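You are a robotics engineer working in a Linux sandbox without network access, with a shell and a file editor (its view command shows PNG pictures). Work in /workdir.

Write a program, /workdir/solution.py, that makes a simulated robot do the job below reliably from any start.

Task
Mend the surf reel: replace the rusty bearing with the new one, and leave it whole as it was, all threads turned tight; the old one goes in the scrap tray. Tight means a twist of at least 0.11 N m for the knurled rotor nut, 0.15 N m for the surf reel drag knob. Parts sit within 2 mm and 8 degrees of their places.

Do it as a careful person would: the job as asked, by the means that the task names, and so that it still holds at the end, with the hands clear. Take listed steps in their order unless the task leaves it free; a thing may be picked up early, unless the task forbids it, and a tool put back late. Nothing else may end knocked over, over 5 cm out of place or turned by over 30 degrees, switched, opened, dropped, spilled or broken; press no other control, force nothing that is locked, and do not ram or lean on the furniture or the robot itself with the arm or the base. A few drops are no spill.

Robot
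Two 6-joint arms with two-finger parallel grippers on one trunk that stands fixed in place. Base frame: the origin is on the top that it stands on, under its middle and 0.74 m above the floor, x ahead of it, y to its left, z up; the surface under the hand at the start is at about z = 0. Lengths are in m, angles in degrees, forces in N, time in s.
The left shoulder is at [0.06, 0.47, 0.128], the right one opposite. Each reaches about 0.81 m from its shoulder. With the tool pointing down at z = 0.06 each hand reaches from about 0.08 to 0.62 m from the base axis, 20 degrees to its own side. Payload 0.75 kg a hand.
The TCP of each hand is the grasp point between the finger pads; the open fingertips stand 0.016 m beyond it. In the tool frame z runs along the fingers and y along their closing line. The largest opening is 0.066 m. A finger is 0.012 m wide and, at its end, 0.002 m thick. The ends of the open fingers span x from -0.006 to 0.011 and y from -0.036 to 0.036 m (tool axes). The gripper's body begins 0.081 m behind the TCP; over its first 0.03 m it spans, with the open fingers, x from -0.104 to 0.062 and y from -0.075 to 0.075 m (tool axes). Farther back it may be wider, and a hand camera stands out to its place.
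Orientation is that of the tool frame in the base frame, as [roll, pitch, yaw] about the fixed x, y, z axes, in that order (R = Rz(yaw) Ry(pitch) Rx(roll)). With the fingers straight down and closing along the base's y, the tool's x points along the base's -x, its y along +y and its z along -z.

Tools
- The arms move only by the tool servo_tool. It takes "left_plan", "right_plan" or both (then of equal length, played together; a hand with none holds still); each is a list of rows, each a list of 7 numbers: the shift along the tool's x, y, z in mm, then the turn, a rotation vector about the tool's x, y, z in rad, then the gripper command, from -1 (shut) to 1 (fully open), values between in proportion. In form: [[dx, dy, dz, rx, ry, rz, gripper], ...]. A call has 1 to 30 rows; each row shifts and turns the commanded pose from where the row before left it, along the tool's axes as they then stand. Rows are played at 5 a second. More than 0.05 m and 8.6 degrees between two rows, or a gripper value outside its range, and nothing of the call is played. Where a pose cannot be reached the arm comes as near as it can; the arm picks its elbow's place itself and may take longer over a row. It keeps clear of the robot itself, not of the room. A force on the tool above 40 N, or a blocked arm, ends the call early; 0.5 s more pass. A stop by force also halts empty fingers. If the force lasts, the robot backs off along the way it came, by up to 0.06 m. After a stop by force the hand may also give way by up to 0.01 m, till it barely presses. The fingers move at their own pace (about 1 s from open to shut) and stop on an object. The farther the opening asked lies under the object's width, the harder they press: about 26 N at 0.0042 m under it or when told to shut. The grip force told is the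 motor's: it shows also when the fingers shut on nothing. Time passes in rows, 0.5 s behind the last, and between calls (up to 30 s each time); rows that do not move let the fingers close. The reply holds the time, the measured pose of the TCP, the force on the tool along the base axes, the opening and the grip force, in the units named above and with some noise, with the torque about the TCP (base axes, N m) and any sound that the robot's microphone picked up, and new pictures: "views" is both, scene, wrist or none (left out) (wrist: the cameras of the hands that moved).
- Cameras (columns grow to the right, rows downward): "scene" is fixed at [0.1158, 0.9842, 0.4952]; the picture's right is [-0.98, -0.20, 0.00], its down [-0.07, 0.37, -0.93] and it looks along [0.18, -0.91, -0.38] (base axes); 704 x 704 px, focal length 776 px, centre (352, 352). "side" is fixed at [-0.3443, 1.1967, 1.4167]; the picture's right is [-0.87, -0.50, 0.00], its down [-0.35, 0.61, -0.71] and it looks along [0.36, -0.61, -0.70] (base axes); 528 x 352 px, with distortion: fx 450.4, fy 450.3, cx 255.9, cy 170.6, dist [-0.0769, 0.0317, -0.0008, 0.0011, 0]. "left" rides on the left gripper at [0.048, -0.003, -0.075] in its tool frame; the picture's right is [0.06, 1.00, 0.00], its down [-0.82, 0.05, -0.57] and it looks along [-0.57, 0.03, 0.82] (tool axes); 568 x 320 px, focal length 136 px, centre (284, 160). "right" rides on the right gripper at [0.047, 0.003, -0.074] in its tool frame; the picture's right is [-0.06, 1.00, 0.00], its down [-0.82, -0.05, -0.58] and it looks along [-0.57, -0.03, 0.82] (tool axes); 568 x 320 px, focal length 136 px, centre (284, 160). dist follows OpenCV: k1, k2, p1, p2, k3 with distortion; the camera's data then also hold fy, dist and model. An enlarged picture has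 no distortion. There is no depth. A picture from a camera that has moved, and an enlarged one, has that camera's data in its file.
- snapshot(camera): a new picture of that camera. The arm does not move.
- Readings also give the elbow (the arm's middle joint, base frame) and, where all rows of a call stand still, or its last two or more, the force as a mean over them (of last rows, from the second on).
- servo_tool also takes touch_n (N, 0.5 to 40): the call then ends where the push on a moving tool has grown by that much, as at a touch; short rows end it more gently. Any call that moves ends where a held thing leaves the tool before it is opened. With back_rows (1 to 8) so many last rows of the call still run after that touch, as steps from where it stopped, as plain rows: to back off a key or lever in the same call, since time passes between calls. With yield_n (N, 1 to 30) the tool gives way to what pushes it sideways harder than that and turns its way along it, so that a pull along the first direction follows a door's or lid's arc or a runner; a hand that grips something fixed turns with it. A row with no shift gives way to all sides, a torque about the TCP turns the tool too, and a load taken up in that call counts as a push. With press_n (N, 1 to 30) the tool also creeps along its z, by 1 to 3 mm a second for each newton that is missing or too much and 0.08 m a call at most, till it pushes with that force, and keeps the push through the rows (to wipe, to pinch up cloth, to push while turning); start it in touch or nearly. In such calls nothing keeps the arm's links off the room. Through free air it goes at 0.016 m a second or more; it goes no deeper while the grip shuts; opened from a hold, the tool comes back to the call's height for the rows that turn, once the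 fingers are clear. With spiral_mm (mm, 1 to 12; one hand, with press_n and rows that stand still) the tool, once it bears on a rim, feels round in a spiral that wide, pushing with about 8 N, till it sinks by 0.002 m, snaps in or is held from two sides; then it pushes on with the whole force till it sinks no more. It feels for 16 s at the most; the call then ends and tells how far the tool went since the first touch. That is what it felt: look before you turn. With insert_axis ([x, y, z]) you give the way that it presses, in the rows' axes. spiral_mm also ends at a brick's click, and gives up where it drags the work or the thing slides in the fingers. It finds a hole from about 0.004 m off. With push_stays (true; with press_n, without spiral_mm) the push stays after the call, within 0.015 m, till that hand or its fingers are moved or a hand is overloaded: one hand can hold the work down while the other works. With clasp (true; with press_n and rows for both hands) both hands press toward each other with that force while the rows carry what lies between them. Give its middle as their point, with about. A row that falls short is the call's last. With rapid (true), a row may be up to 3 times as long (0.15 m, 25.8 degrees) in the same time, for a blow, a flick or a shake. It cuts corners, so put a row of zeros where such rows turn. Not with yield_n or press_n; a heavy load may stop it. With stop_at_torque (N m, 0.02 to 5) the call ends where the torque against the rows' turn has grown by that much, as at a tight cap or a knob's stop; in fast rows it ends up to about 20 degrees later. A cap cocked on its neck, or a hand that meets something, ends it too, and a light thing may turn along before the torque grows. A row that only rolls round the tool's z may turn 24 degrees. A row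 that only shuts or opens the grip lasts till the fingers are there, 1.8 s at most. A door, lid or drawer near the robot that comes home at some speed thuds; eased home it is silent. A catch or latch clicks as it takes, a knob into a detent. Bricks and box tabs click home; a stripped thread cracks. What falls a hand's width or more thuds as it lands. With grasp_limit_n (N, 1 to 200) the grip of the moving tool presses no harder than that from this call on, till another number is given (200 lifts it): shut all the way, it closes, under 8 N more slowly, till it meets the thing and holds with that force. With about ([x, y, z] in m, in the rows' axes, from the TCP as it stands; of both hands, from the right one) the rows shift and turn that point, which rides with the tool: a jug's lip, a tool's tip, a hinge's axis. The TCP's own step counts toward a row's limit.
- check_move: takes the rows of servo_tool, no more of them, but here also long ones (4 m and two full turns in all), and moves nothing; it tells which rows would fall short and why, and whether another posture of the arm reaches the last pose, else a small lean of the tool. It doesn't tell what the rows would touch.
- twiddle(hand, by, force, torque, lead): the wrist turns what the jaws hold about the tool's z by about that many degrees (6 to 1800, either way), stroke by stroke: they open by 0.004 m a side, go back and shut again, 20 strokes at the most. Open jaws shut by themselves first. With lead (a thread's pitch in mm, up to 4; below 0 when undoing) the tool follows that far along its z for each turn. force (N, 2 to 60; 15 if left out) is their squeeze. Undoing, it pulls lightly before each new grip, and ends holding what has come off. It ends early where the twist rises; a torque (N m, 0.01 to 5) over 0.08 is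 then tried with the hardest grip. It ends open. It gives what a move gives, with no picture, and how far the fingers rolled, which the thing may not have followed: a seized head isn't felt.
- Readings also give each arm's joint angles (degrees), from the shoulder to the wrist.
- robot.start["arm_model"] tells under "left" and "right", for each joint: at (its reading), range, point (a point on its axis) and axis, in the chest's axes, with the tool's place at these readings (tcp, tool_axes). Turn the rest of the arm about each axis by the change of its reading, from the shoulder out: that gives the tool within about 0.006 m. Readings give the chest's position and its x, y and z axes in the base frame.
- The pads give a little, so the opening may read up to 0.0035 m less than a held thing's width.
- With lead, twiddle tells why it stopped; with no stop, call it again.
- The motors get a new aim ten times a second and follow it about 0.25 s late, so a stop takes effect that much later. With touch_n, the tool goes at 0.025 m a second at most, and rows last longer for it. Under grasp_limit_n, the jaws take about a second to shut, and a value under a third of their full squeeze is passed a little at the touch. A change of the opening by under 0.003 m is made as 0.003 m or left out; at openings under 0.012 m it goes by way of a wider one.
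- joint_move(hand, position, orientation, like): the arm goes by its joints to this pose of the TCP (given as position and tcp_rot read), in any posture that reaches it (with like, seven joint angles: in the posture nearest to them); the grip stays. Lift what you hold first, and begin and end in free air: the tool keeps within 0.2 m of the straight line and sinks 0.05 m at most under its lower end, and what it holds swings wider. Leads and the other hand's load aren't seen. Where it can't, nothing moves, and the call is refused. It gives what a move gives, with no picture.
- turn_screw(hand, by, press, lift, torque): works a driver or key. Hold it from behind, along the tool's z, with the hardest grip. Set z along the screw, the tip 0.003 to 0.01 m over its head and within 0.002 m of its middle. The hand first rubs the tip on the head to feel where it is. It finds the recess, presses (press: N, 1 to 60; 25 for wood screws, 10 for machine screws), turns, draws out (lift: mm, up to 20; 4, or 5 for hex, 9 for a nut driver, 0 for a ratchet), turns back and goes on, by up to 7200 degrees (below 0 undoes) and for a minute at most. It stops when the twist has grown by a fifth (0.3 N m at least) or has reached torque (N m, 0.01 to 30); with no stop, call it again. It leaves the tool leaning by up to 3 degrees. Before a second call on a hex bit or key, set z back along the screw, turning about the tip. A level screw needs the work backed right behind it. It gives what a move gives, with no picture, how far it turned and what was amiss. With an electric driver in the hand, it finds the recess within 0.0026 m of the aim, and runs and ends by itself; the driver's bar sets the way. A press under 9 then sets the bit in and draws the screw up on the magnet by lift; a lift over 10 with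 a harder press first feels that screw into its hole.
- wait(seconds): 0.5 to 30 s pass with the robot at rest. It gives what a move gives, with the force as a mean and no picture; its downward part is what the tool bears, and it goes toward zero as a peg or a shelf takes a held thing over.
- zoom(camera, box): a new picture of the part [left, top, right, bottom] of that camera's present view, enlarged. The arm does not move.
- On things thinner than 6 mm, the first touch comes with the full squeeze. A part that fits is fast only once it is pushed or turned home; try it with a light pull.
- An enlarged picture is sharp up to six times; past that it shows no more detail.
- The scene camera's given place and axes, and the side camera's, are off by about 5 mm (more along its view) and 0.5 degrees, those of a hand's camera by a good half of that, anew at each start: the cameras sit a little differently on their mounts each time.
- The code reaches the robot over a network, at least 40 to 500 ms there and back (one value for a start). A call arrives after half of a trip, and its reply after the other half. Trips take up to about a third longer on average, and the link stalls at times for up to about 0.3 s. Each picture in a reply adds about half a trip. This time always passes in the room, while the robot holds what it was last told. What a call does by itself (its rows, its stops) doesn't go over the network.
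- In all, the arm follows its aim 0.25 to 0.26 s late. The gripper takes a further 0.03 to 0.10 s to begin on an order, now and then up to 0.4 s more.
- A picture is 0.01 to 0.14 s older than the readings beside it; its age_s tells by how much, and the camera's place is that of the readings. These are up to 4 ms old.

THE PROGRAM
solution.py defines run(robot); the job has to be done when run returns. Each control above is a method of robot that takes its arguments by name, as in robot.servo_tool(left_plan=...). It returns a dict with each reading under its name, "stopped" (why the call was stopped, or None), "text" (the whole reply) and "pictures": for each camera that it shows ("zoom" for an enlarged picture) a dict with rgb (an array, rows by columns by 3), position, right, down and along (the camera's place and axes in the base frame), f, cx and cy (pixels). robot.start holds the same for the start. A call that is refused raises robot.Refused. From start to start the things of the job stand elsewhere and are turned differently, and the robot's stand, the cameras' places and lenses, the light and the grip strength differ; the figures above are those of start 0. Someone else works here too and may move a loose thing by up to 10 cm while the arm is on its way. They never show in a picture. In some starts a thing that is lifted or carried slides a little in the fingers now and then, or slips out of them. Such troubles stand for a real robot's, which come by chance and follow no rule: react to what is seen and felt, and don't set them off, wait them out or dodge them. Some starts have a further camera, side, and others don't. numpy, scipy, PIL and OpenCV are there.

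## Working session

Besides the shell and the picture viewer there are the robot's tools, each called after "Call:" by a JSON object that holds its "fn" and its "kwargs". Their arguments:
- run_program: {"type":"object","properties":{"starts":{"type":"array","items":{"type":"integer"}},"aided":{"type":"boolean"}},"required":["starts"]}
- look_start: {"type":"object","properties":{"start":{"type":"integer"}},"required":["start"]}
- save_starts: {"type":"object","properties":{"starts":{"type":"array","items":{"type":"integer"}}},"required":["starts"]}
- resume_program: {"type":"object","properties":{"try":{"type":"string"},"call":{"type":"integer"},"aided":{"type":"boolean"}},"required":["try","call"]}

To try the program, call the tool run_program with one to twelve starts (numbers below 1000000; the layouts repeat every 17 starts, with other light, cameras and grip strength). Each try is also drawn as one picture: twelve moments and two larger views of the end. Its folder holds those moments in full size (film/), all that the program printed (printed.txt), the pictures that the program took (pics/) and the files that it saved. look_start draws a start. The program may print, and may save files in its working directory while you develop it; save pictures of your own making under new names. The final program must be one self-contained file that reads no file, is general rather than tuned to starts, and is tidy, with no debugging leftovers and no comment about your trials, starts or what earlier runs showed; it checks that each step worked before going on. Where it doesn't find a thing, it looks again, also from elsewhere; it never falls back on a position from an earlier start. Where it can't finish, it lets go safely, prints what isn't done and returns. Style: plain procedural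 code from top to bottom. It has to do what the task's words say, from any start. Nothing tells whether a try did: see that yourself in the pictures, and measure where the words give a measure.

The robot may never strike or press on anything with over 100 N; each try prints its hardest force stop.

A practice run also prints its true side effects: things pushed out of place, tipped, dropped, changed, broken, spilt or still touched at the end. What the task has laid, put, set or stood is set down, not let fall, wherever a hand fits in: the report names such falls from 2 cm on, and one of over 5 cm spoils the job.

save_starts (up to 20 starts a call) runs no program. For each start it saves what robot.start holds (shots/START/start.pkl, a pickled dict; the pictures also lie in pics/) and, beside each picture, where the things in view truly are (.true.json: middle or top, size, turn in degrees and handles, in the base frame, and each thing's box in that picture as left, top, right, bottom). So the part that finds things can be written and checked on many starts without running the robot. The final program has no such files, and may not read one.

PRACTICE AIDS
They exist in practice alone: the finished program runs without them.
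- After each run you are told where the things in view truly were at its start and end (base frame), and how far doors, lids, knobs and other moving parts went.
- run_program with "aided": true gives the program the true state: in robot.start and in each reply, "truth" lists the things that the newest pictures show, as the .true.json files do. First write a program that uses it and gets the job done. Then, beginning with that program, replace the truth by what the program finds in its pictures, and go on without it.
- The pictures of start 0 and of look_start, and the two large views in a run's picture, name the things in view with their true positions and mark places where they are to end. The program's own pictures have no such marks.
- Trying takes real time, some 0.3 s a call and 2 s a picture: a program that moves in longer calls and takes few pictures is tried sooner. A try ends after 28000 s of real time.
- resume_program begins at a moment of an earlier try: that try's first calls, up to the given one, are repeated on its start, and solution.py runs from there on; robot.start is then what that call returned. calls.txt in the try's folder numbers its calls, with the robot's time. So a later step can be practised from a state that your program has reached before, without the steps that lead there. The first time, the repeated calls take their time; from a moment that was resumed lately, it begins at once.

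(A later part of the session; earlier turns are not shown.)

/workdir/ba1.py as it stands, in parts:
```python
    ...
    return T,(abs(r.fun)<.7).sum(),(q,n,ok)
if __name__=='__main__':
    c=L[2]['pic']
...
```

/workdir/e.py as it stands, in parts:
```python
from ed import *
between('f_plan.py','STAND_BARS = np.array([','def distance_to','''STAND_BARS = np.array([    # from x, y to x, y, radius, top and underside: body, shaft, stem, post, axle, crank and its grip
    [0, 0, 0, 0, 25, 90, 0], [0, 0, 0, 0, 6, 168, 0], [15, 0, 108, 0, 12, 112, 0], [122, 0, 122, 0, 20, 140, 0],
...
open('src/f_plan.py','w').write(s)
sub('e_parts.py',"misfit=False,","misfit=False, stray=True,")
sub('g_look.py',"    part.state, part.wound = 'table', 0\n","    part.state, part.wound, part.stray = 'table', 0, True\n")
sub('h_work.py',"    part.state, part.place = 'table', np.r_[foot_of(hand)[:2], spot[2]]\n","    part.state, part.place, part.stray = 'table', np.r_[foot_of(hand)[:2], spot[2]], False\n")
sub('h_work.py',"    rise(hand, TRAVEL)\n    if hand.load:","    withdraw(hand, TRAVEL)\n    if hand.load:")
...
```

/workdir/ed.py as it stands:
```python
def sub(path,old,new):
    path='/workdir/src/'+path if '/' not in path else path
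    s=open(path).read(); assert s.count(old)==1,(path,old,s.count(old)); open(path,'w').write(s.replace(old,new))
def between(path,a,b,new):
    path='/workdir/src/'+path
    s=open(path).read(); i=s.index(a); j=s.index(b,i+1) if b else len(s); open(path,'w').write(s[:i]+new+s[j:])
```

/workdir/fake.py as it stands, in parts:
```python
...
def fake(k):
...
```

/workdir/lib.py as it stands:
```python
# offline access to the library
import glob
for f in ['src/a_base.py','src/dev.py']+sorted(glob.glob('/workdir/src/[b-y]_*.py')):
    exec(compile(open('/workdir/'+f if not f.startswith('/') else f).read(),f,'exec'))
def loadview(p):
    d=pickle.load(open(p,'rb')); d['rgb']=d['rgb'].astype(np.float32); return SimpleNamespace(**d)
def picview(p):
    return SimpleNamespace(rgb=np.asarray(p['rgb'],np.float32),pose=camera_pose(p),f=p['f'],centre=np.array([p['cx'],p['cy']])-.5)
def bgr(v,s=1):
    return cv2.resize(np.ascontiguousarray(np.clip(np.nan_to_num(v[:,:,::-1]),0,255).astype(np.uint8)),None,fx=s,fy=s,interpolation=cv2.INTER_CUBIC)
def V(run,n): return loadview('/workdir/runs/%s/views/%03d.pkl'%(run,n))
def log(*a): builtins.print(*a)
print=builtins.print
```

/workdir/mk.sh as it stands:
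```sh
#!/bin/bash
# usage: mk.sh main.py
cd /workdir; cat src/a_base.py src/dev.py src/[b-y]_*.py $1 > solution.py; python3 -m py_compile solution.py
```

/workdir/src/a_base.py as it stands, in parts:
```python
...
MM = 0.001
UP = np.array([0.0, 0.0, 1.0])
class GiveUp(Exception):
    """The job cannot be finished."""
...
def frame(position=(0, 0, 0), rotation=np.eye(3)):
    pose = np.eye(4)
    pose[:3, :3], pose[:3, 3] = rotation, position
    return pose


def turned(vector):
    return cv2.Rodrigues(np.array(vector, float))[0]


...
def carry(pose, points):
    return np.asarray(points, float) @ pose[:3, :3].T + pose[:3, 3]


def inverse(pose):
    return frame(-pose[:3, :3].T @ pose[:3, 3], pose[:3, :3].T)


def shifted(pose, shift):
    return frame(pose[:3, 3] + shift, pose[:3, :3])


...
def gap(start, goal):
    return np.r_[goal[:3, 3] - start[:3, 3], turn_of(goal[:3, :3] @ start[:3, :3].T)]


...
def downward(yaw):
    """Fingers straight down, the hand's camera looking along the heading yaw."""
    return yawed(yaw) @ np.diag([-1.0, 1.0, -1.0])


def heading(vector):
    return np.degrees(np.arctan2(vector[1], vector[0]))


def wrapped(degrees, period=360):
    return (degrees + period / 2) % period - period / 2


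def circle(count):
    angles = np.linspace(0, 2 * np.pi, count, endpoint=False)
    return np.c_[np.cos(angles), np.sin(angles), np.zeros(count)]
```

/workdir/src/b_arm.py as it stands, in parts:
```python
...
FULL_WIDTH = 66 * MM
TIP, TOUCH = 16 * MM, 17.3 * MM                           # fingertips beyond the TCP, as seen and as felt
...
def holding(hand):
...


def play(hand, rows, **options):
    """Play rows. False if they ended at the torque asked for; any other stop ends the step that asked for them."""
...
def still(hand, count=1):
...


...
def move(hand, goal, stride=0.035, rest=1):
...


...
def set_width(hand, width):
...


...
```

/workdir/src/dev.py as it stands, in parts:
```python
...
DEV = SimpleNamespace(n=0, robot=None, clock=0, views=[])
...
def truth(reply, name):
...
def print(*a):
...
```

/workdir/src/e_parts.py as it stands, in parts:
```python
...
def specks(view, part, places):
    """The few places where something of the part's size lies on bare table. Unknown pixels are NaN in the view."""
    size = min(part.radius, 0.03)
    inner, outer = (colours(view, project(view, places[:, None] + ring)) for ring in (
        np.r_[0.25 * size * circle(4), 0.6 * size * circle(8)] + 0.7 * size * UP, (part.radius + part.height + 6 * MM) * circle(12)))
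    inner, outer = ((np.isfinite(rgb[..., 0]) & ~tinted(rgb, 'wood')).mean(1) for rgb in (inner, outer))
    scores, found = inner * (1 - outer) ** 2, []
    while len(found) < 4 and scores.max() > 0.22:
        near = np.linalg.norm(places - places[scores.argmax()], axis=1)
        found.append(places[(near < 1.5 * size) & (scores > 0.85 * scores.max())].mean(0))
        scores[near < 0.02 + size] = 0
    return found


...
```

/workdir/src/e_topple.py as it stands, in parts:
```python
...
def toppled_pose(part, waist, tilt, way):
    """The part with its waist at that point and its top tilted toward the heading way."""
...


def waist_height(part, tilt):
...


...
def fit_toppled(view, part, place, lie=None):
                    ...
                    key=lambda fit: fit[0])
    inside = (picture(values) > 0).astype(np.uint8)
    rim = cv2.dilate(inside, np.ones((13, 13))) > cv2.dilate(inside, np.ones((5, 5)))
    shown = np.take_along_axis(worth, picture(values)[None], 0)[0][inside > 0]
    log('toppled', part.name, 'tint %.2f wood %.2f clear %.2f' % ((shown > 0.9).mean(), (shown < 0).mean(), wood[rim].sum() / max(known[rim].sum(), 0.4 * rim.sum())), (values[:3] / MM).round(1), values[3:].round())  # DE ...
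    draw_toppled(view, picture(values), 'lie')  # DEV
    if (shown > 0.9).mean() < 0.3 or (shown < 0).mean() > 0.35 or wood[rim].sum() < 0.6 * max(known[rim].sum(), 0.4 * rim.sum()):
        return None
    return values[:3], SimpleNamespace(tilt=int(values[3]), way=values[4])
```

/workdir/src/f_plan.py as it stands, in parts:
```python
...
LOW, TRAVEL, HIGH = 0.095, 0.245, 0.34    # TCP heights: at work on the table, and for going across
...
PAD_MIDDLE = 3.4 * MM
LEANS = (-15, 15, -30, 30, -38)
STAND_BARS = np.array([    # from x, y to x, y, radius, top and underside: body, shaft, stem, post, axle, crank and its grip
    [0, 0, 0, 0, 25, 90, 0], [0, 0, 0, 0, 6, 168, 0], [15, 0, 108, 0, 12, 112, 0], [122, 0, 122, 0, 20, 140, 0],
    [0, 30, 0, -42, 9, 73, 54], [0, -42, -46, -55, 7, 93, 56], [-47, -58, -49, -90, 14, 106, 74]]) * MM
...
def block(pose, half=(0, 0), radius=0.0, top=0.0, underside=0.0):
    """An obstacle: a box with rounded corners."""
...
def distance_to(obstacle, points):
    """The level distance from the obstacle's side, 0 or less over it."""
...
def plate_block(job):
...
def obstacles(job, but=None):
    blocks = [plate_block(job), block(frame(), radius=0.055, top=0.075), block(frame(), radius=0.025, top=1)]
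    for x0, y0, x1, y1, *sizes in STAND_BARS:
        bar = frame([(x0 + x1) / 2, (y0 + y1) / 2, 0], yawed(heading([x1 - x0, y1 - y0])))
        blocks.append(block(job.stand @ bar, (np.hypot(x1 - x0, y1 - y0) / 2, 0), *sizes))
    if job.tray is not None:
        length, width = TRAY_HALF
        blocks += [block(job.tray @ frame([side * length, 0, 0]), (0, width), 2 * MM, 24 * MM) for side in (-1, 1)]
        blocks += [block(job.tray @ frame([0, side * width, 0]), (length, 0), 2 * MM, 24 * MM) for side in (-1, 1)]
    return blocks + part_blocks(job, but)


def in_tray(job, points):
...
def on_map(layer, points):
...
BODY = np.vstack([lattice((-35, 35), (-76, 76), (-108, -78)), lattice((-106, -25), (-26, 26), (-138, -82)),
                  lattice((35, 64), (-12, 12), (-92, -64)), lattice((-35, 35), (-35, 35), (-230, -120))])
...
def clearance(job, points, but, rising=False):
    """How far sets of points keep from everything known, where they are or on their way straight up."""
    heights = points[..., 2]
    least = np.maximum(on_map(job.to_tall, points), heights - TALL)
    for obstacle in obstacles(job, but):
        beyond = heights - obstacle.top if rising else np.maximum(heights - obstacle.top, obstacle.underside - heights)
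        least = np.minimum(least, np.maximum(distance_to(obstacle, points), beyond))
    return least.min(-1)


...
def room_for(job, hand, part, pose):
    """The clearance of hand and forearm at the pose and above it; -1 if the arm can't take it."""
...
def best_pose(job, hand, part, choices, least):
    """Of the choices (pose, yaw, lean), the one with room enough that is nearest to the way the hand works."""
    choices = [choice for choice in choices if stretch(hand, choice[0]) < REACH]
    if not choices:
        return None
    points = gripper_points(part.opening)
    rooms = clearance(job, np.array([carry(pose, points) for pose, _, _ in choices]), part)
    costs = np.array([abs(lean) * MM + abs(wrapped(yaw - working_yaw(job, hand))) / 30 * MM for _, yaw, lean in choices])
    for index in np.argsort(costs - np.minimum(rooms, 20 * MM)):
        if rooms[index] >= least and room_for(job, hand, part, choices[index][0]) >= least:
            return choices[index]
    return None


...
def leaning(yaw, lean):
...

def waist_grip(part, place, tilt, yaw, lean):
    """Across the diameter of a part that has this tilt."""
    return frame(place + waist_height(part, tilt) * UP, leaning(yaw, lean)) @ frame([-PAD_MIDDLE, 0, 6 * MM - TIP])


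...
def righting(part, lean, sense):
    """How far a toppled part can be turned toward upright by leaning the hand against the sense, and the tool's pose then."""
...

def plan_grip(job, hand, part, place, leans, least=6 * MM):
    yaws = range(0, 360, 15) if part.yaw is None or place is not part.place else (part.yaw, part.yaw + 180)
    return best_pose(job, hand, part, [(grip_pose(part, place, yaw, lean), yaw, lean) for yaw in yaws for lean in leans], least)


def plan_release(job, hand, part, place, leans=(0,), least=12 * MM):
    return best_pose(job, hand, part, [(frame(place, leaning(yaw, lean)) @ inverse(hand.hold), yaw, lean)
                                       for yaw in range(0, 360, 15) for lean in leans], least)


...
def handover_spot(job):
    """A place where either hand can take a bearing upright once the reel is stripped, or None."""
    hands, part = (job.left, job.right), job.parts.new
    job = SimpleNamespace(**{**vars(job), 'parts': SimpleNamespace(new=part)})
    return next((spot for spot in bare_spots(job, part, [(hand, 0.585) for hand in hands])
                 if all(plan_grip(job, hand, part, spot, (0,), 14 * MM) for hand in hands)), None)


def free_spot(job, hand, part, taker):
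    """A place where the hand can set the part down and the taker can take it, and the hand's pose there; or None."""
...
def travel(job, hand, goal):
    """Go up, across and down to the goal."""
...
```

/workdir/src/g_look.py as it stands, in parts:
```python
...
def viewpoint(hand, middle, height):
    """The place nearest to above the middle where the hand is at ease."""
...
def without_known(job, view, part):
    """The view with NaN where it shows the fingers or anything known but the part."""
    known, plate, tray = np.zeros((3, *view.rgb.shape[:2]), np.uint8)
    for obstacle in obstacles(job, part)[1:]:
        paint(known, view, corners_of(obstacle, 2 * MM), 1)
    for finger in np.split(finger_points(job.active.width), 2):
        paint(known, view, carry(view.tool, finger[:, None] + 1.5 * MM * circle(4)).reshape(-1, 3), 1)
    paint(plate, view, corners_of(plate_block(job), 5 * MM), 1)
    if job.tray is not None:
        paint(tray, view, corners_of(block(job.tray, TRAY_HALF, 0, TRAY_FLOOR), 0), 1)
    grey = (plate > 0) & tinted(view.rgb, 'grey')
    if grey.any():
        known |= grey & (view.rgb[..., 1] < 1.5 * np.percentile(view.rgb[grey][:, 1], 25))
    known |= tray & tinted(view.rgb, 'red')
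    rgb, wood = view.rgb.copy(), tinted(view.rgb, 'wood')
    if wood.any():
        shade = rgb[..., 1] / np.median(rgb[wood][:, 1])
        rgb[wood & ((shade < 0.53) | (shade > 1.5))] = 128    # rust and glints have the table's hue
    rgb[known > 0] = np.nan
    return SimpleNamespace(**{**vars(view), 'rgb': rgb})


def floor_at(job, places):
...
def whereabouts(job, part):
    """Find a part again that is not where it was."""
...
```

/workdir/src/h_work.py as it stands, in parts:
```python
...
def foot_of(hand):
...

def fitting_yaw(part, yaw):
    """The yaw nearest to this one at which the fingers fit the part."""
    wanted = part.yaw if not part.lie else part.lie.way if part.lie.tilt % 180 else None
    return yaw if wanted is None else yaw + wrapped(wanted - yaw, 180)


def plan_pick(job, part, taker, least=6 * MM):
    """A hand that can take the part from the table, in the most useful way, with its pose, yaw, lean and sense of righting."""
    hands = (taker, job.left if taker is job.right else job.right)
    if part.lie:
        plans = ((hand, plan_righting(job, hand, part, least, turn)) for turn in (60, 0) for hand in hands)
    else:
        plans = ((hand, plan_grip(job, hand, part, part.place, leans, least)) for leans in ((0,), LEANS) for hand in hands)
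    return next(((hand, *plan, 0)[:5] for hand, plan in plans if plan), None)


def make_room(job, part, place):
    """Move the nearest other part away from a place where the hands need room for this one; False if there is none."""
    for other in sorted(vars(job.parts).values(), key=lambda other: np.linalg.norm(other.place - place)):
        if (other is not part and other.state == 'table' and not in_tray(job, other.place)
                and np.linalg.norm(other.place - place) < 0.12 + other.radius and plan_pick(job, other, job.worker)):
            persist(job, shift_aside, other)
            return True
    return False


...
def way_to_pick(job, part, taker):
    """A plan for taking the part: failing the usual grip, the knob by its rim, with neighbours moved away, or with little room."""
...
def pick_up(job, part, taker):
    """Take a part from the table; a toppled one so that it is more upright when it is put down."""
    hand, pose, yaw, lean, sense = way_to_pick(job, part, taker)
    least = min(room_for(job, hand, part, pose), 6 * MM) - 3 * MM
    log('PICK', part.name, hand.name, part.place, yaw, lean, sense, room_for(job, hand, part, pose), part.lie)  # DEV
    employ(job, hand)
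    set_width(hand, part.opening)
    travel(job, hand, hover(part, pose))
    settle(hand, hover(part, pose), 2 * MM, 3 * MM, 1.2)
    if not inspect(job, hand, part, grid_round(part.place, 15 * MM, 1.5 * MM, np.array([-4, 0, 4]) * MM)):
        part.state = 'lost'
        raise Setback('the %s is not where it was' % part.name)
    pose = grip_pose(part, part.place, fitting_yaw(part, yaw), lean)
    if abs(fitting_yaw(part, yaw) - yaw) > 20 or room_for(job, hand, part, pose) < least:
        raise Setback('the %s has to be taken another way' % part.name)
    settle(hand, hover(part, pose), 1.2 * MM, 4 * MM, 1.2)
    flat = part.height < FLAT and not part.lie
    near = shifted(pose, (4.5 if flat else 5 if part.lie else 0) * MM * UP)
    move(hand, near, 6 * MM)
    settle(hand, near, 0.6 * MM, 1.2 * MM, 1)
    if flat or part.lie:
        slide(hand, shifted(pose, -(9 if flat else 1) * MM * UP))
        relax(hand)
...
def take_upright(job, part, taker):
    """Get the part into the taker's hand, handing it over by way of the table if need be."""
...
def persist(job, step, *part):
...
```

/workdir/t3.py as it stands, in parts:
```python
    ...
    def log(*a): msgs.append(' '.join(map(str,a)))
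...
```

View /workdir/m.png

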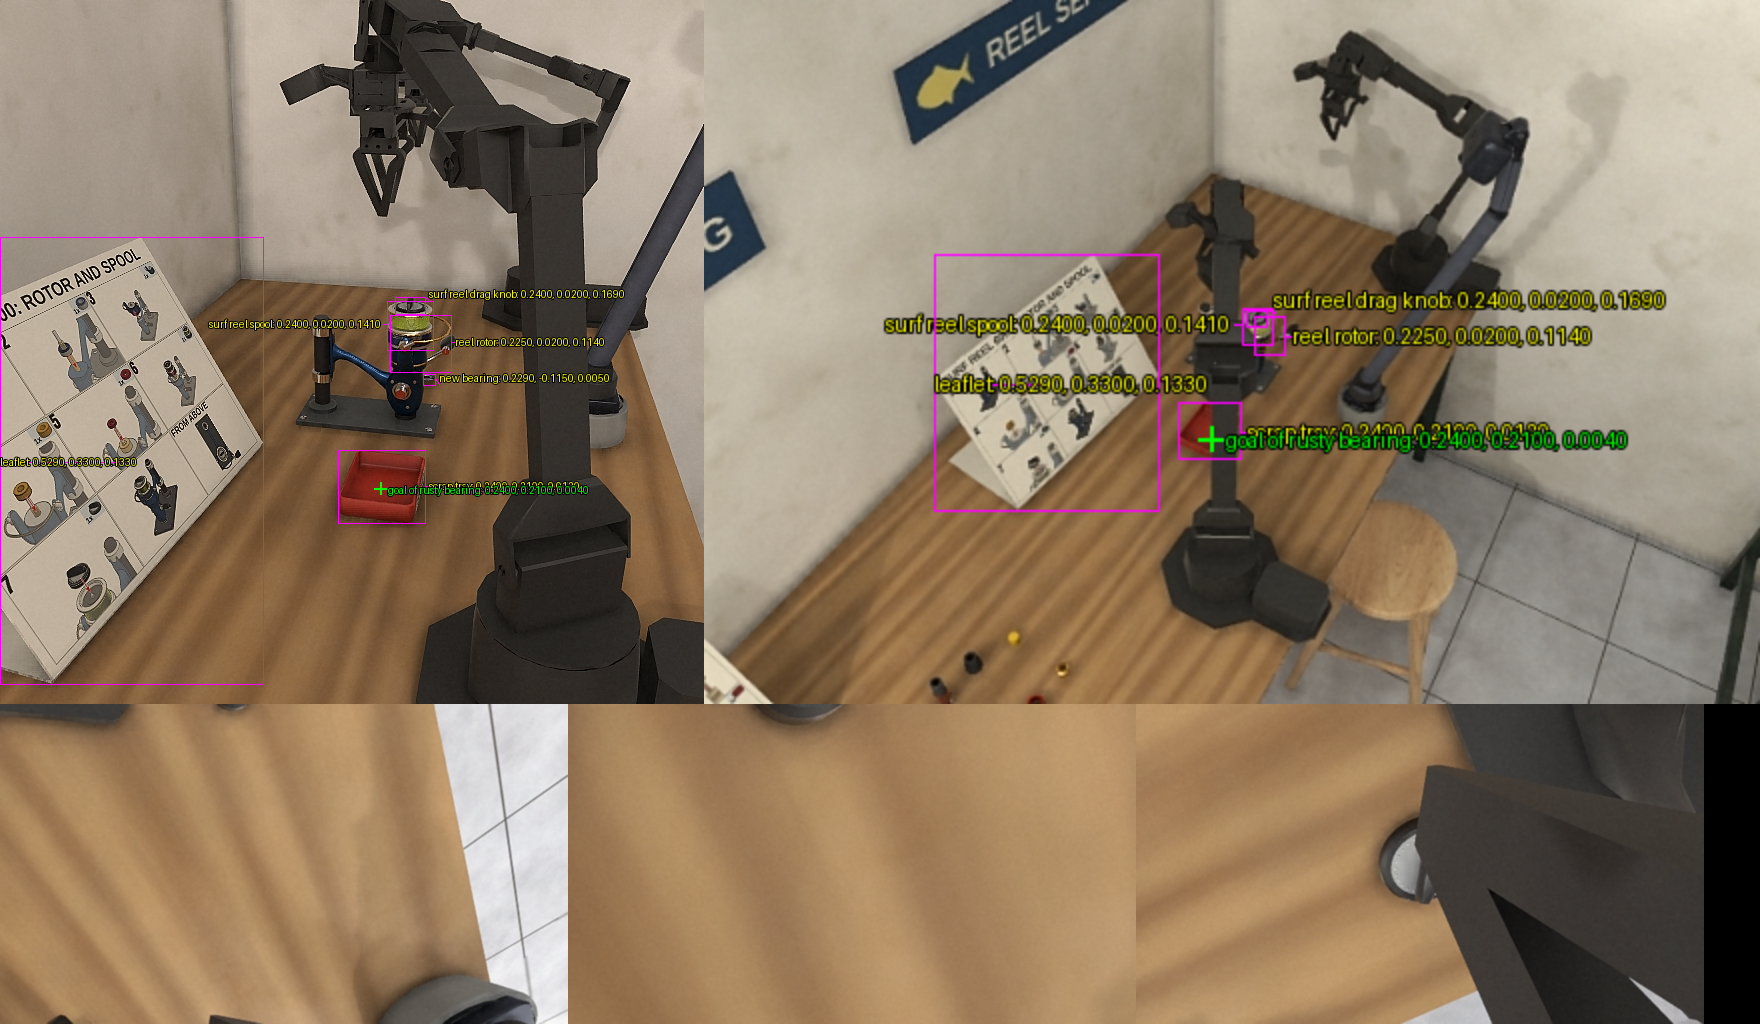

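```bash
cd /workdir && python3 - <<'E'
from ed import *
sub('f_plan.py','''    for x0, y0, x1, y1, *sizes in STAND_BARS:''','''    blocks += [block(frame(hand.pivots[1] * [1, 1, 0]), radius=0.105, top=0.06) for hand in (job.left, job.right)]
    for x0, y0, x1, y1, *sizes in STAND_BARS:''')
sub('g_look.py','''rgb[wood & ((shade < 0.53) | (shade > 1.5))] = 128 ''','''rgb[wood & ((shade > 1.5) | (shade < 0.53) & (part is job.parts.old))] = 128 ''')
sub('e_parts.py',"np.r_[0.25 * size * circle(4), 0.6 * size * circle(8)]","np.r_[0.15 * size * circle(3), 0.5 * size * circle(8)]")
E
python3 t3.py | cut -c1-150 | grep -v "0 -> (array([^)]*), None)" | grep -v "spool\|rusty"
cat > y.py <<'E'
_put_aside = put_aside
DEV.dropped = set()
NAMES = {'drag knob': 'surf reel drag knob', 'spool': 'surf reel spool', 'shim washer': 'red shim washer', 'rotor nut': 'knurled rotor nut', 'rotor': 'reel rotor'}
def put_aside(job, part, taker):
    h = job.active
    if part.name in DEV.dropped or part.name not in NAMES:
        return _put_aside(job, part, taker)
    DEV.dropped.add(part.name)
    rng = np.random.default_rng(int(abs(h.robot.start['pictures']['scene']['position'][0]) * 1e6) + len(DEV.dropped))
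    sg = 1 if h.name == 'left' else -1
    spot = job.axis + [rng.uniform(-.03, .12), rng.uniform(.1, .2) * -1 if sg < 0 else rng.choice([-.09, .1]), 0]
    spot = viewpoint(h, spot, 0) if sg < 0 else spot
    yaw, a, tilt, z = rng.uniform(0, 180), rng.uniform(0, 2 * np.pi), rng.uniform(35, 60), rng.uniform(.2, .23)
    for k in (1, .6, .3, 0):
        try:
            travel(job, h, frame(spot + TRAVEL * UP, downward(yaw)))
            move(h, frame(spot + (z if sg < 0 else TRAVEL) * UP, turned(k * np.radians(tilt) * np.array([np.cos(a), np.sin(a), 0])) @ downward(yaw))); break
        except Setback as e:
            log('lean', e)
            if not holding(h): raise
    part.state, part.place, h.load = 'lost', foot_of(h), None
    set_width(h, FULL_WIDTH); play(h, still(h, 8))
    t = truth(h.robot.snapshot(camera=h.name), NAMES[part.name]) or truth(h.robot.snapshot(camera='scene'), NAMES[part.name])
    print('DROP', part.name, t and (t['centre'], t['tilt']))
    try:
        whereabouts(job, part)
    except GiveUp as e:
        print('NOT FOUND', part.name); part.state = 'gone'; return
    if part.lie:
        try:
            persist(job, lambda j, p: (take_upright(j, p, j.worker), _put_aside(j, p, j.worker)), part)
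            t = truth(job.active.robot.snapshot(camera=job.active.name), NAMES[part.name])
            print('RIGHTED', part.name, t and (t['centre'], t['tilt']))
        except GiveUp as e:
            print('NOT RIGHTED', part.name, e); part.state = 'gone'
_put_on = put_on
def put_on(job, part):
    if part.state == 'gone':
        raise GiveUp('gone')
    _put_on(job, part)
E
./mk.sh y.py; cat > t4.py <<'E'
exec(open('fake.py').read())
import time
for k in (3,0):
  job=fake(k)
  for name,tilt,way in (('spool',180,0),('spool',92,40),('spool',92,200),('knob',147,100),('knob',0,0),('knob',109,10),('nut',90,30),('washer',90,120),('rotor',93,30),('rotor',93,250)):
    p=getattr(job.parts,name); p.state='table'; p.place=job.axis+[.05,-.11,0]; p.lie=SimpleNamespace(tilt=tilt,way=way); t0=time.time()
    plan=plan_pick(job,p,job.worker)
    if plan:
        hand,pose,yaw,lean,sense=plan; turn,rel=righting(p,lean,sense); hand.hold=inverse(rel)@frame(np.zeros(3),downward(0)); p.state='held'; p.leaning=True
        f=free_spot(job,hand,p,hand)
        print(k,name,tilt,way,hand.name,round(yaw),lean,sense,'turn',turn,f and f[0],'%.1f'%(time.time()-t0))
    else: print(k,name,tilt,way,None)
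    p.state='gone'; p.lie=None
E
python3 t4.py
```

```text
start1 drag knob 0 -> None 0.5s []
start23 drag knob 109 -> (array([-6., -4., -1.]), (109, 69)) 0.4s []
start11 drag knob 147 -> (array([-4.,  2.,  0.]), (147, 15)) 0.4s []
start4 drag knob 147 -> (array([-1.,  1., -1.]), (147, 206)) 0.3s []
start6 drag knob 147 -> (array([-1.,  1., -0.]), (147, 234)) 0.3s []
start21 drag knob 180 -> (array([-6., -2., -0.]), (180, -15)) 0.3s []
start3 drag knob 180 -> (array([  6., -10.,  -1.]), (180, -17)) 0.3s []
start1 rotor 93 -> (array([-18.,  99.,   0.]), None) 0.0s []
start3 rotor 93 -> (array([ 8.,  2., -2.]), (93, 195)) 0.7s []
start4 rotor 93 -> (array([ 0.,  6., -1.]), (93, 281)) 0.6s []
start6 rotor 93 -> (array([-3.,  7., -4.]), (93, 264)) 0.7s []
start11 rotor nut 90 -> (array([-0.,  0., -1.]), (90, 2)) 0.5s []
start23 rotor nut 90 -> (array([-3., -2.,  0.]), (90, 49)) 0.2s []
start4 shim washer 90 -> None 0.6s []
start1 shim washer 153 -> (array([ 1., -1., -0.]), None) 0.0s []
3 spool 180 0 right 255 36 1 turn 92 [ 0.38 -0.33  0.  ] 0.1
3 spool 92 40 None
3 spool 92 200 None
3 knob 147 100 None
3 knob 0 0 right 255 12 1 turn 0 [ 0.38 -0.32  0.  ] 0.1
3 knob 109 10 None
3 nut 90 30 None
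3 washer 90 120 None
3 rotor 93 30 right 30 4 1 turn 65 [ 0.32 -0.36  0.  ] 0.1
3 rotor 93 250 right 250 4 1 turn 65 [ 0.32 -0.36  0.  ] 0.1
0 spool 180 0 right 345 36 1 turn 92 [ 0.37 -0.19  0.  ] 0.2
0 spool 92 40 None
0 spool 92 200 None
0 knob 147 100 right 280 15 -1 turn 29 [ 0.37 -0.19  0.  ] 0.2
0 knob 0 0 right 330 0 1 turn 0 [ 0.37 -0.19  0.  ] 0.2
0 knob 109 10 None
0 nut 90 30 None
0 washer 90 120 right 300 15 -1 turn 24 [ 0.35 -0.2   0.  ] 0.2
0 rotor 93 30 right 30 4 1 turn 65 [ 0.4  -0.19  0.  ] 0.1
0 rotor 93 250 right 250 4 1 turn 65 [ 0.4  -0.19  0.  ] 0.1
```

```bash
cd /workdir && python3 - <<'E'
from ed import *
between('f_plan.py','def waist_grip','def plan_grip','''def waist_grip(part, place, tilt, rotation):
    """The tool across the diameter of a part that has this tilt."""
    return frame(place + waist_height(part, tilt) * UP, rotation) @ frame([-PAD_MIDDLE, 0, 6 * MM - TIP])


def off_the_table(pose):
    return carry(pose, BODY)[:, 2].min() > 8 * MM


def righting(part, lean, sense):
    """How far a toppled part can be turned toward upright by leaning the hand against the sense, and the tool's pose then."""
    for turn in range(min(part.lie.tilt, 92), -1, -3):
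        pose = waist_grip(part, np.zeros(3), part.lie.tilt - turn, leaning(0, lean - sense * turn))
        if off_the_table(pose) and abs(lean - sense * turn) <= 62:
            break
    return turn, pose


def toppled_grip(part, place, lean, sense, spin):
    """The hand leans in the plane of the part's axis, facing its top or its foot by the sense, and is then spun about that axis."""
    axis = toppled_pose(part, place, part.lie.tilt, part.lie.way)[:3, 2]
    return waist_grip(part, place, part.lie.tilt, turned(np.radians(spin) * axis) @ leaning(part.lie.way + 90 * (1 - sense), lean))


def plan_righting(job, hand, part, least, enough):
    """A grip on the toppled part that lets the hand turn it as far as possible, and enough."""
    swings = [(righting(part, sense * swing, sense)[0], sense * swing, sense) for swing in part.swings for sense in (1, -1)]
    for turn, lean, sense in sorted(swings, key=lambda swing: (-swing[0], abs(swing[1]))):
        choices = []
        for spin in range(0, 360, 360 if part is job.parts.rotor else 10):
            pose = toppled_grip(part, np.zeros(3), lean, sense, spin)
            tips = carry(pose, [[PAD_MIDDLE, side * part.opening / 2, TIP] for side in (-1, 1)])
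            if pose[2, 2] < -0.55 and off_the_table(pose) and np.ptp(tips[:, 2]) <= max(2 * tips[:, 2].mean() - 2 * MM, 0.1 * MM):
                choices.append((shifted(pose, part.place), heading(pose[:3, 1]) - 90, np.degrees(np.arcsin(pose[2, 1])), spin))
        plan = turn >= min(enough, part.lie.tilt) and best_pose(job, hand, part, choices, least)
        if plan:
            return plan[0], lean, sense, plan[3]
    return None


def grip_pose(part, place, yaw, lean=0):
    tips = place + (part.hold + 4.9 * MM * abs(np.sin(np.radians(lean)))) * UP
    return frame(tips, leaning(yaw, lean)) @ frame([-(PAD_MIDDLE if lean else part.ahead), 0, -TIP])


''')
sub('f_plan.py',"np.array([carry(pose, points) for pose, _, _ in choices])","np.array([carry(choice[0], points) for choice in choices])")
sub('f_plan.py',"for _, yaw, lean in choices])","for _, yaw, lean, *_ in choices])")
sub('f_plan.py',"Of the choices (pose, yaw, lean), the one","Of the choices (pose, yaw, lean, ...), the one")
E
cat > t4.py <<'E'
exec(open('fake.py').read())
import time, sys
from multiprocessing import Pool
def case(a):
    name,tilt,stage,seed=a; rng=np.random.default_rng(seed); job=fake(int(rng.integers(17))); job.parts.new.state='gone'
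    order=['knob','spool','washer','nut','rotor']
    for n in order[:order.index(name)+1] if stage=='on' else order: getattr(job.parts,n).state='gone'
    p=getattr(job.parts,name)
    while True:
        q=job.axis+np.r_[rng.normal(0,.09,2),0]; r=min(p.radius,.035)
        if min(distance_to(o,q) for o in obstacles(job,p) if o.underside<.03 and o.top>.012)>r and q[0]>.05 and not in_tray(job,q) and on_map(job.to_tall,q)>r and (abs(distance_to(plate_block(job),q+0)-r/2)>r/2-1e-9 or r>.025): break
    q[2]=floor_at(job,q[None])[0]; p.state='table'; p.place=q; p.lie=SimpleNamespace(tilt=tilt,way=rng.uniform(0,360)) if tilt else None
    if not tilt and name in('knob','rotor'): p.yaw=rng.uniform(0,360)
    for least in (6,3,0):
        for hand in (job.right,job.left):
            if p.lie: plan=plan_righting(job,hand,p,least*MM,0)
            else:
                plan=plan_grip(job,hand,p,q,(0,)+LEANS,least*MM)
                if not plan and name=='knob':
                    p.lie=SimpleNamespace(tilt=0,way=0); plan=plan_righting(job,hand,p,least*MM,0); p.lie=None
            if plan: return least,q-job.axis
    return -1,q-job.axis
if __name__=='__main__':
  with Pool(os.cpu_count()) as pool:
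    for name,tilt in (('spool',0),('spool',180),('spool',92),('knob',0),('knob',147),('knob',109),('nut',0),('nut',90),('washer',0),('rotor',0),('rotor',93)):
      for stage in ('on','stripped'):
        R=pool.map(case,[(name,tilt,stage,s) for s in range(60)]); L=np.array([r[0] for r in R])
        print(name,tilt,stage,[int((L==k).sum()) for k in (6,3,0,-1)], [tuple((r[1][:2]*100).round().astype(int).tolist()) for r in R if r[0]<0][:9])
E
nproc; time OMP_NUM_THREADS=1 python3 t4.py
```

```text
2
spool 0 on [52, 0, 5, 3] [(-5, -4), (-5, -4), (-6, -3)]
spool 0 stripped [54, 3, 1, 2] [(-5, -4), (-6, -3)]
spool 180 on [52, 0, 3, 5] [(-5, -4), (-8, -4), (9, 7), (-6, -3), (-6, 1)]
spool 180 stripped [55, 2, 1, 2] [(-5, -4), (-6, -3)]
spool 92 on [40, 3, 3, 14] [(-1, 6), (-5, -4), (-5, -4), (-8, -4), (-5, 5), (9, 7), (6, 6), (5, 7), (-6, -3)]
spool 92 stripped [49, 4, 3, 4] [(-1, 6), (-5, -4), (9, 7), (-6, -3)]
knob 0 on [49, 2, 2, 7] [(-11, -6), (5, 3), (-8, -4), (9, 7), (5, 4), (9, 4), (8, 3)]
knob 0 stripped [50, 2, 5, 3] [(-11, -6), (9, 7), (9, 4)]
knob 147 on [44, 1, 3, 12] [(-11, -6), (5, 3), (-8, -4), (12, 11), (9, 7), (5, 4), (9, 4), (8, 4), (10, 7)]
knob 147 stripped [47, 2, 5, 6] [(-11, -6), (5, 3), (-8, -4), (9, 4), (10, 7), (0, -8)]
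knob 109 on [44, 1, 2, 13] [(-11, -6), (5, 3), (-8, -4), (-7, -7), (9, 7), (5, 4), (9, 4), (-2, 10), (8, 4)]
knob 109 stripped [46, 3, 5, 6] [(-11, -6), (5, 3), (-7, -7), (9, 7), (9, 4), (-2, 11)]
nut 0 on [44, 3, 5, 8] [(3, 12), (9, 7), (1, 12), (9, 4), (-4, -1), (-6, -3), (8, 3), (14, 17)]
nut 0 stripped [47, 3, 4, 6] [(3, 12), (9, 7), (9, 4), (-4, -1), (-6, -3), (14, 17)]
nut 90 on [40, 2, 3, 15] [(7, 3), (10, -3), (-8, -4), (-7, -7), (9, 7), (1, 12), (9, 4), (5, 7), (-4, -1)]
nut 90 stripped [43, 3, 3, 11] [(7, 3), (10, -3), (-7, -7), (9, 7), (1, 12), (9, 4), (-4, -1), (-6, -3), (10, 7)]
washer 0 on [40, 4, 5, 11] [(-1, 6), (3, -2), (9, 7), (9, 4), (-4, -1), (-6, -3), (-3, -2), (-6, 1), (-6, 1)]
washer 0 stripped [46, 1, 6, 7] [(3, -2), (9, 7), (9, 4), (-4, -1), (-6, -3), (-3, -2), (14, 17)]
rotor 0 on [43, 3, 1, 13] [(9, -6), (4, -5), (-7, -7), (-5, 5), (9, 7), (-6, -3), (6, -6), (0, -8), (-8, -11)]
rotor 0 stripped [43, 3, 1, 13] [(9, -6), (4, -5), (-7, -7), (-5, 5), (9, 7), (-6, -3), (6, -6), (0, -8), (-8, -11)]
rotor 93 on [28, 4, 2, 26] [(9, -6), (4, -5), (-5, -4), (-7, -7), (-5, 5), (9, 7), (6, 6), (-9, -14), (6, 9)]
rotor 93 stripped [28, 4, 2, 26] [(9, -6), (4, -5), (-5, -4), (-7, -7), (-5, 5), (9, 7), (6, 6), (-9, -14), (6, 9)]
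real	3m10.722s
user	5m49.126s
sys	0m18.266s
```

```bash
cd /workdir && python3 - <<'E'
from ed import *
sub('e_topple.py',"way=values[4])","way=values[4] * (values[3] < 180))")
sub('f_plan.py','''        if plan:
            return plan[0], lean, sense, plan[3]
''','''        if plan:
            return SimpleNamespace(hand=hand, pose=lambda: toppled_grip(part, part.place, lean, sense, plan[3]), leaning=True,
                                   release=righting(part, lean, sense)[1])
''')
between('f_plan.py','def plan_grip','def plan_release','''def fitting_yaw(part, yaw):
    return yaw if part.yaw is None else yaw + wrapped(part.yaw - yaw, 180)


def plan_grip(job, hand, part, place, leans, least=6 * MM):
    """A grip on the upright part; its pose follows the part's place and yaw."""
    yaws = range(0, 360, 15) if part.yaw is None or place is not part.place else (part.yaw, part.yaw + 180)
    plan = best_pose(job, hand, part, [(grip_pose(part, place, yaw, lean), yaw, lean) for yaw in yaws for lean in leans], least)
    return plan and SimpleNamespace(hand=hand, pose=lambda: grip_pose(part, part.place, fitting_yaw(part, plan[1]), plan[2]),
                                    leaning=bool(plan[2]), release=None)


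''')
sub('f_plan.py','''    for obstacle in obstacles(job, but):
        beyond''','''    on_plate = but.state == 'table' and distance_to(plate_block(job), but.place) < -but.radius / 2
    for obstacle in obstacles(job, but)[int(on_plate):]:
        beyond''')
sub('f_plan.py','LEANS = (-15, 15, -30, 30, -38)','LEANS = (-15, 15, -30, 30, -42)')
between('h_work.py','def fitting_yaw','def make_room','''def plan_pick(job, part, taker, least=6 * MM):
    """The most useful way in which one of the hands can take the part from the table, or None."""
    hands = (taker, job.left if taker is job.right else job.right)
    if part.lie:
        plans = (plan_righting(job, hand, part, least, enough) for enough in (60, 0) for hand in hands)
    else:
        plans = (plan_grip(job, hand, part, part.place, leans, least) for leans in ((0,), LEANS) for hand in hands)
    return next(filter(None, plans), None)


''')
sub('h_work.py','''    hand, pose, yaw, lean, sense = way_to_pick(job, part, taker)
''','''    plan = way_to_pick(job, part, taker)
    hand, pose = plan.hand, plan.pose()
''')
sub('h_work.py',"part.place, yaw, lean, sense, room_for","part.place, round(heading(pose[:3, 1]) - 90), np.degrees(pose[:2, 2]).round(), room_for")
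sub('h_work.py','''    pose = grip_pose(part, part.place, fitting_yaw(part, yaw), lean)
    if abs(fitting_yaw(part, yaw) - yaw) > 20 or room_for(job, hand, part, pose) < least:
''','''    change, pose = gap(pose, plan.pose()), plan.pose()
    if np.linalg.norm(change[3:]) > np.radians(20) or room_for(job, hand, part, pose) < least:
''')
sub('h_work.py','''    if part.lie:
        turn, release = righting(part, lean, sense)
        hand.hold, part.yaw = inverse(release) @ frame(np.zeros(3), downward(0)), None
        log('righting by', turn)  # DEV
    part.state, part.leaning = 'held', bool(lean or part.lie)
''','''    if part.lie:
        hand.hold, part.yaw = inverse(plan.release) @ frame(np.zeros(3), downward(0)), None
    part.state, part.leaning = 'held', plan.leaning
''')
E
./mk.sh y.py; cat > t5.py <<'E'
exec(open('fake.py').read())
import time
for k in (3,0):
  job=fake(k)
  for name,tilt,way in (('spool',180,0),('spool',92,40),('spool',92,200),('knob',147,100),('knob',0,0),('knob',109,10),('nut',90,30),('washer',90,120),('rotor',93,30),('rotor',93,250)):
    p=getattr(job.parts,name); p.state='table'; p.place=job.axis+[.05,-.11,0]; p.lie=SimpleNamespace(tilt=tilt,way=way); t0=time.time()
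    plan=plan_pick(job,p,job.worker)
    if plan:
        hand=plan.hand; hand.hold=inverse(plan.release)@frame(np.zeros(3),downward(0)); pose=plan.pose(); p.state='held'; p.leaning=True
        f=free_spot(job,hand,p,hand)
        P=toppled_pose(p,p.place+waist_height(p,tilt)*UP,tilt,way); Q=f[1]@inverse(pose)@P
        print(k,name,tilt,way,hand.name,pose[:3,2].round(2),'-> tilt %.0f'%np.degrees(np.arccos(Q[2,2])),'low %.1f'%(min(carry(Q,pts)[:,2].min() for pts,_ in p.shape)/MM),f and f[0],'%.1f'%(time.time()-t0))
    else: print(k,name,tilt,way,None)
    p.state='gone'; p.lie=None
E
python3 t5.py
```

```text
3 spool 180 0 right [ 0.1   0.58 -0.81] -> tilt 88 low 0.4 [ 0.38 -0.33  0.  ] 0.2
3 spool 92 40 right [-0.71 -0.06 -0.7 ] -> tilt 0 low 0.0 [ 0.38 -0.33  0.  ] 0.1
3 spool 92 200 right [ 0.45  0.69 -0.56] -> tilt 6 low 0.0 [ 0.38 -0.33  0.  ] 0.2
3 knob 147 100 right [-0.2   0.26 -0.94] -> tilt 106 low 0.2 [ 0.38 -0.32  0.  ] 0.5
3 knob 0 0 right [ 0.07  0.2  -0.98] -> tilt 0 low 0.0 [ 0.38 -0.32  0.  ] 0.2
3 knob 109 10 right [-0.68  0.04 -0.73] -> tilt 17 low 0.1 [ 0.38 -0.32  0.  ] 0.1
3 nut 90 30 right [-0.52  0.06 -0.85] -> tilt 15 low 0.0 [ 0.39 -0.31  0.  ] 0.1
3 washer 90 120 None
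3 rotor 93 30 right [-0.06 -0.03 -1.  ] -> tilt 28 low -0.0 [ 0.32 -0.36  0.  ] 0.1
3 rotor 93 250 right [ 0.02  0.07 -1.  ] -> tilt 28 low -0.0 [ 0.32 -0.36  0.  ] 0.1
0 spool 180 0 right [-0.58  0.1  -0.81] -> tilt 88 low 0.4 [ 0.37 -0.19  0.  ] 0.4
0 spool 92 40 right [-0.71 -0.06 -0.7 ] -> tilt 0 low -0.0 [ 0.37 -0.19  0.  ] 0.3
0 spool 92 200 right [ 0.36  0.7  -0.62] -> tilt nan low -0.0 [ 0.37 -0.19  0.  ] 0.3
0 knob 147 100 right [-0.09 -0.01 -1.  ] -> tilt 103 low 0.3 [ 0.37 -0.19  0.  ] 0.6
0 knob 0 0 right [ 0.  0. -1.] -> tilt 0 low 0.0 [ 0.37 -0.19  0.  ] 0.3
0 knob 109 10 right [-0.68  0.04 -0.73] -> tilt 17 low 0.1 [ 0.37 -0.19  0.  ] 0.2
0 nut 90 30 right [-0.52  0.06 -0.85] -> tilt 15 low 0.0 [ 0.35 -0.2   0.  ] 0.2
0 washer 90 120 right [-0.13  0.22 -0.97] -> tilt 66 low -0.0 [ 0.35 -0.2   0.  ] 0.4
0 rotor 93 30 right [-0.06 -0.03 -1.  ] -> tilt 28 low 0.0 [ 0.4  -0.19  0.  ] 0.1
0 rotor 93 250 right [ 0.02  0.07 -1.  ] -> tilt 28 low 0.0 [ 0.4  -0.19  0.  ] 0.1/workdir/t5.py:12: RuntimeWarning: invalid value encountered in arccos
  print(k,name,tilt,way,hand.name,pose[:3,2].round(2),'-> tilt %.0f'%np.degrees(np.arccos(Q[2,2])),'low %.1f'%(min(carry(Q,pts)[:,2].min() for pts,_ in p.shape)/MM),f and f[0],'%.1f'%(time.time()-t0))
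```

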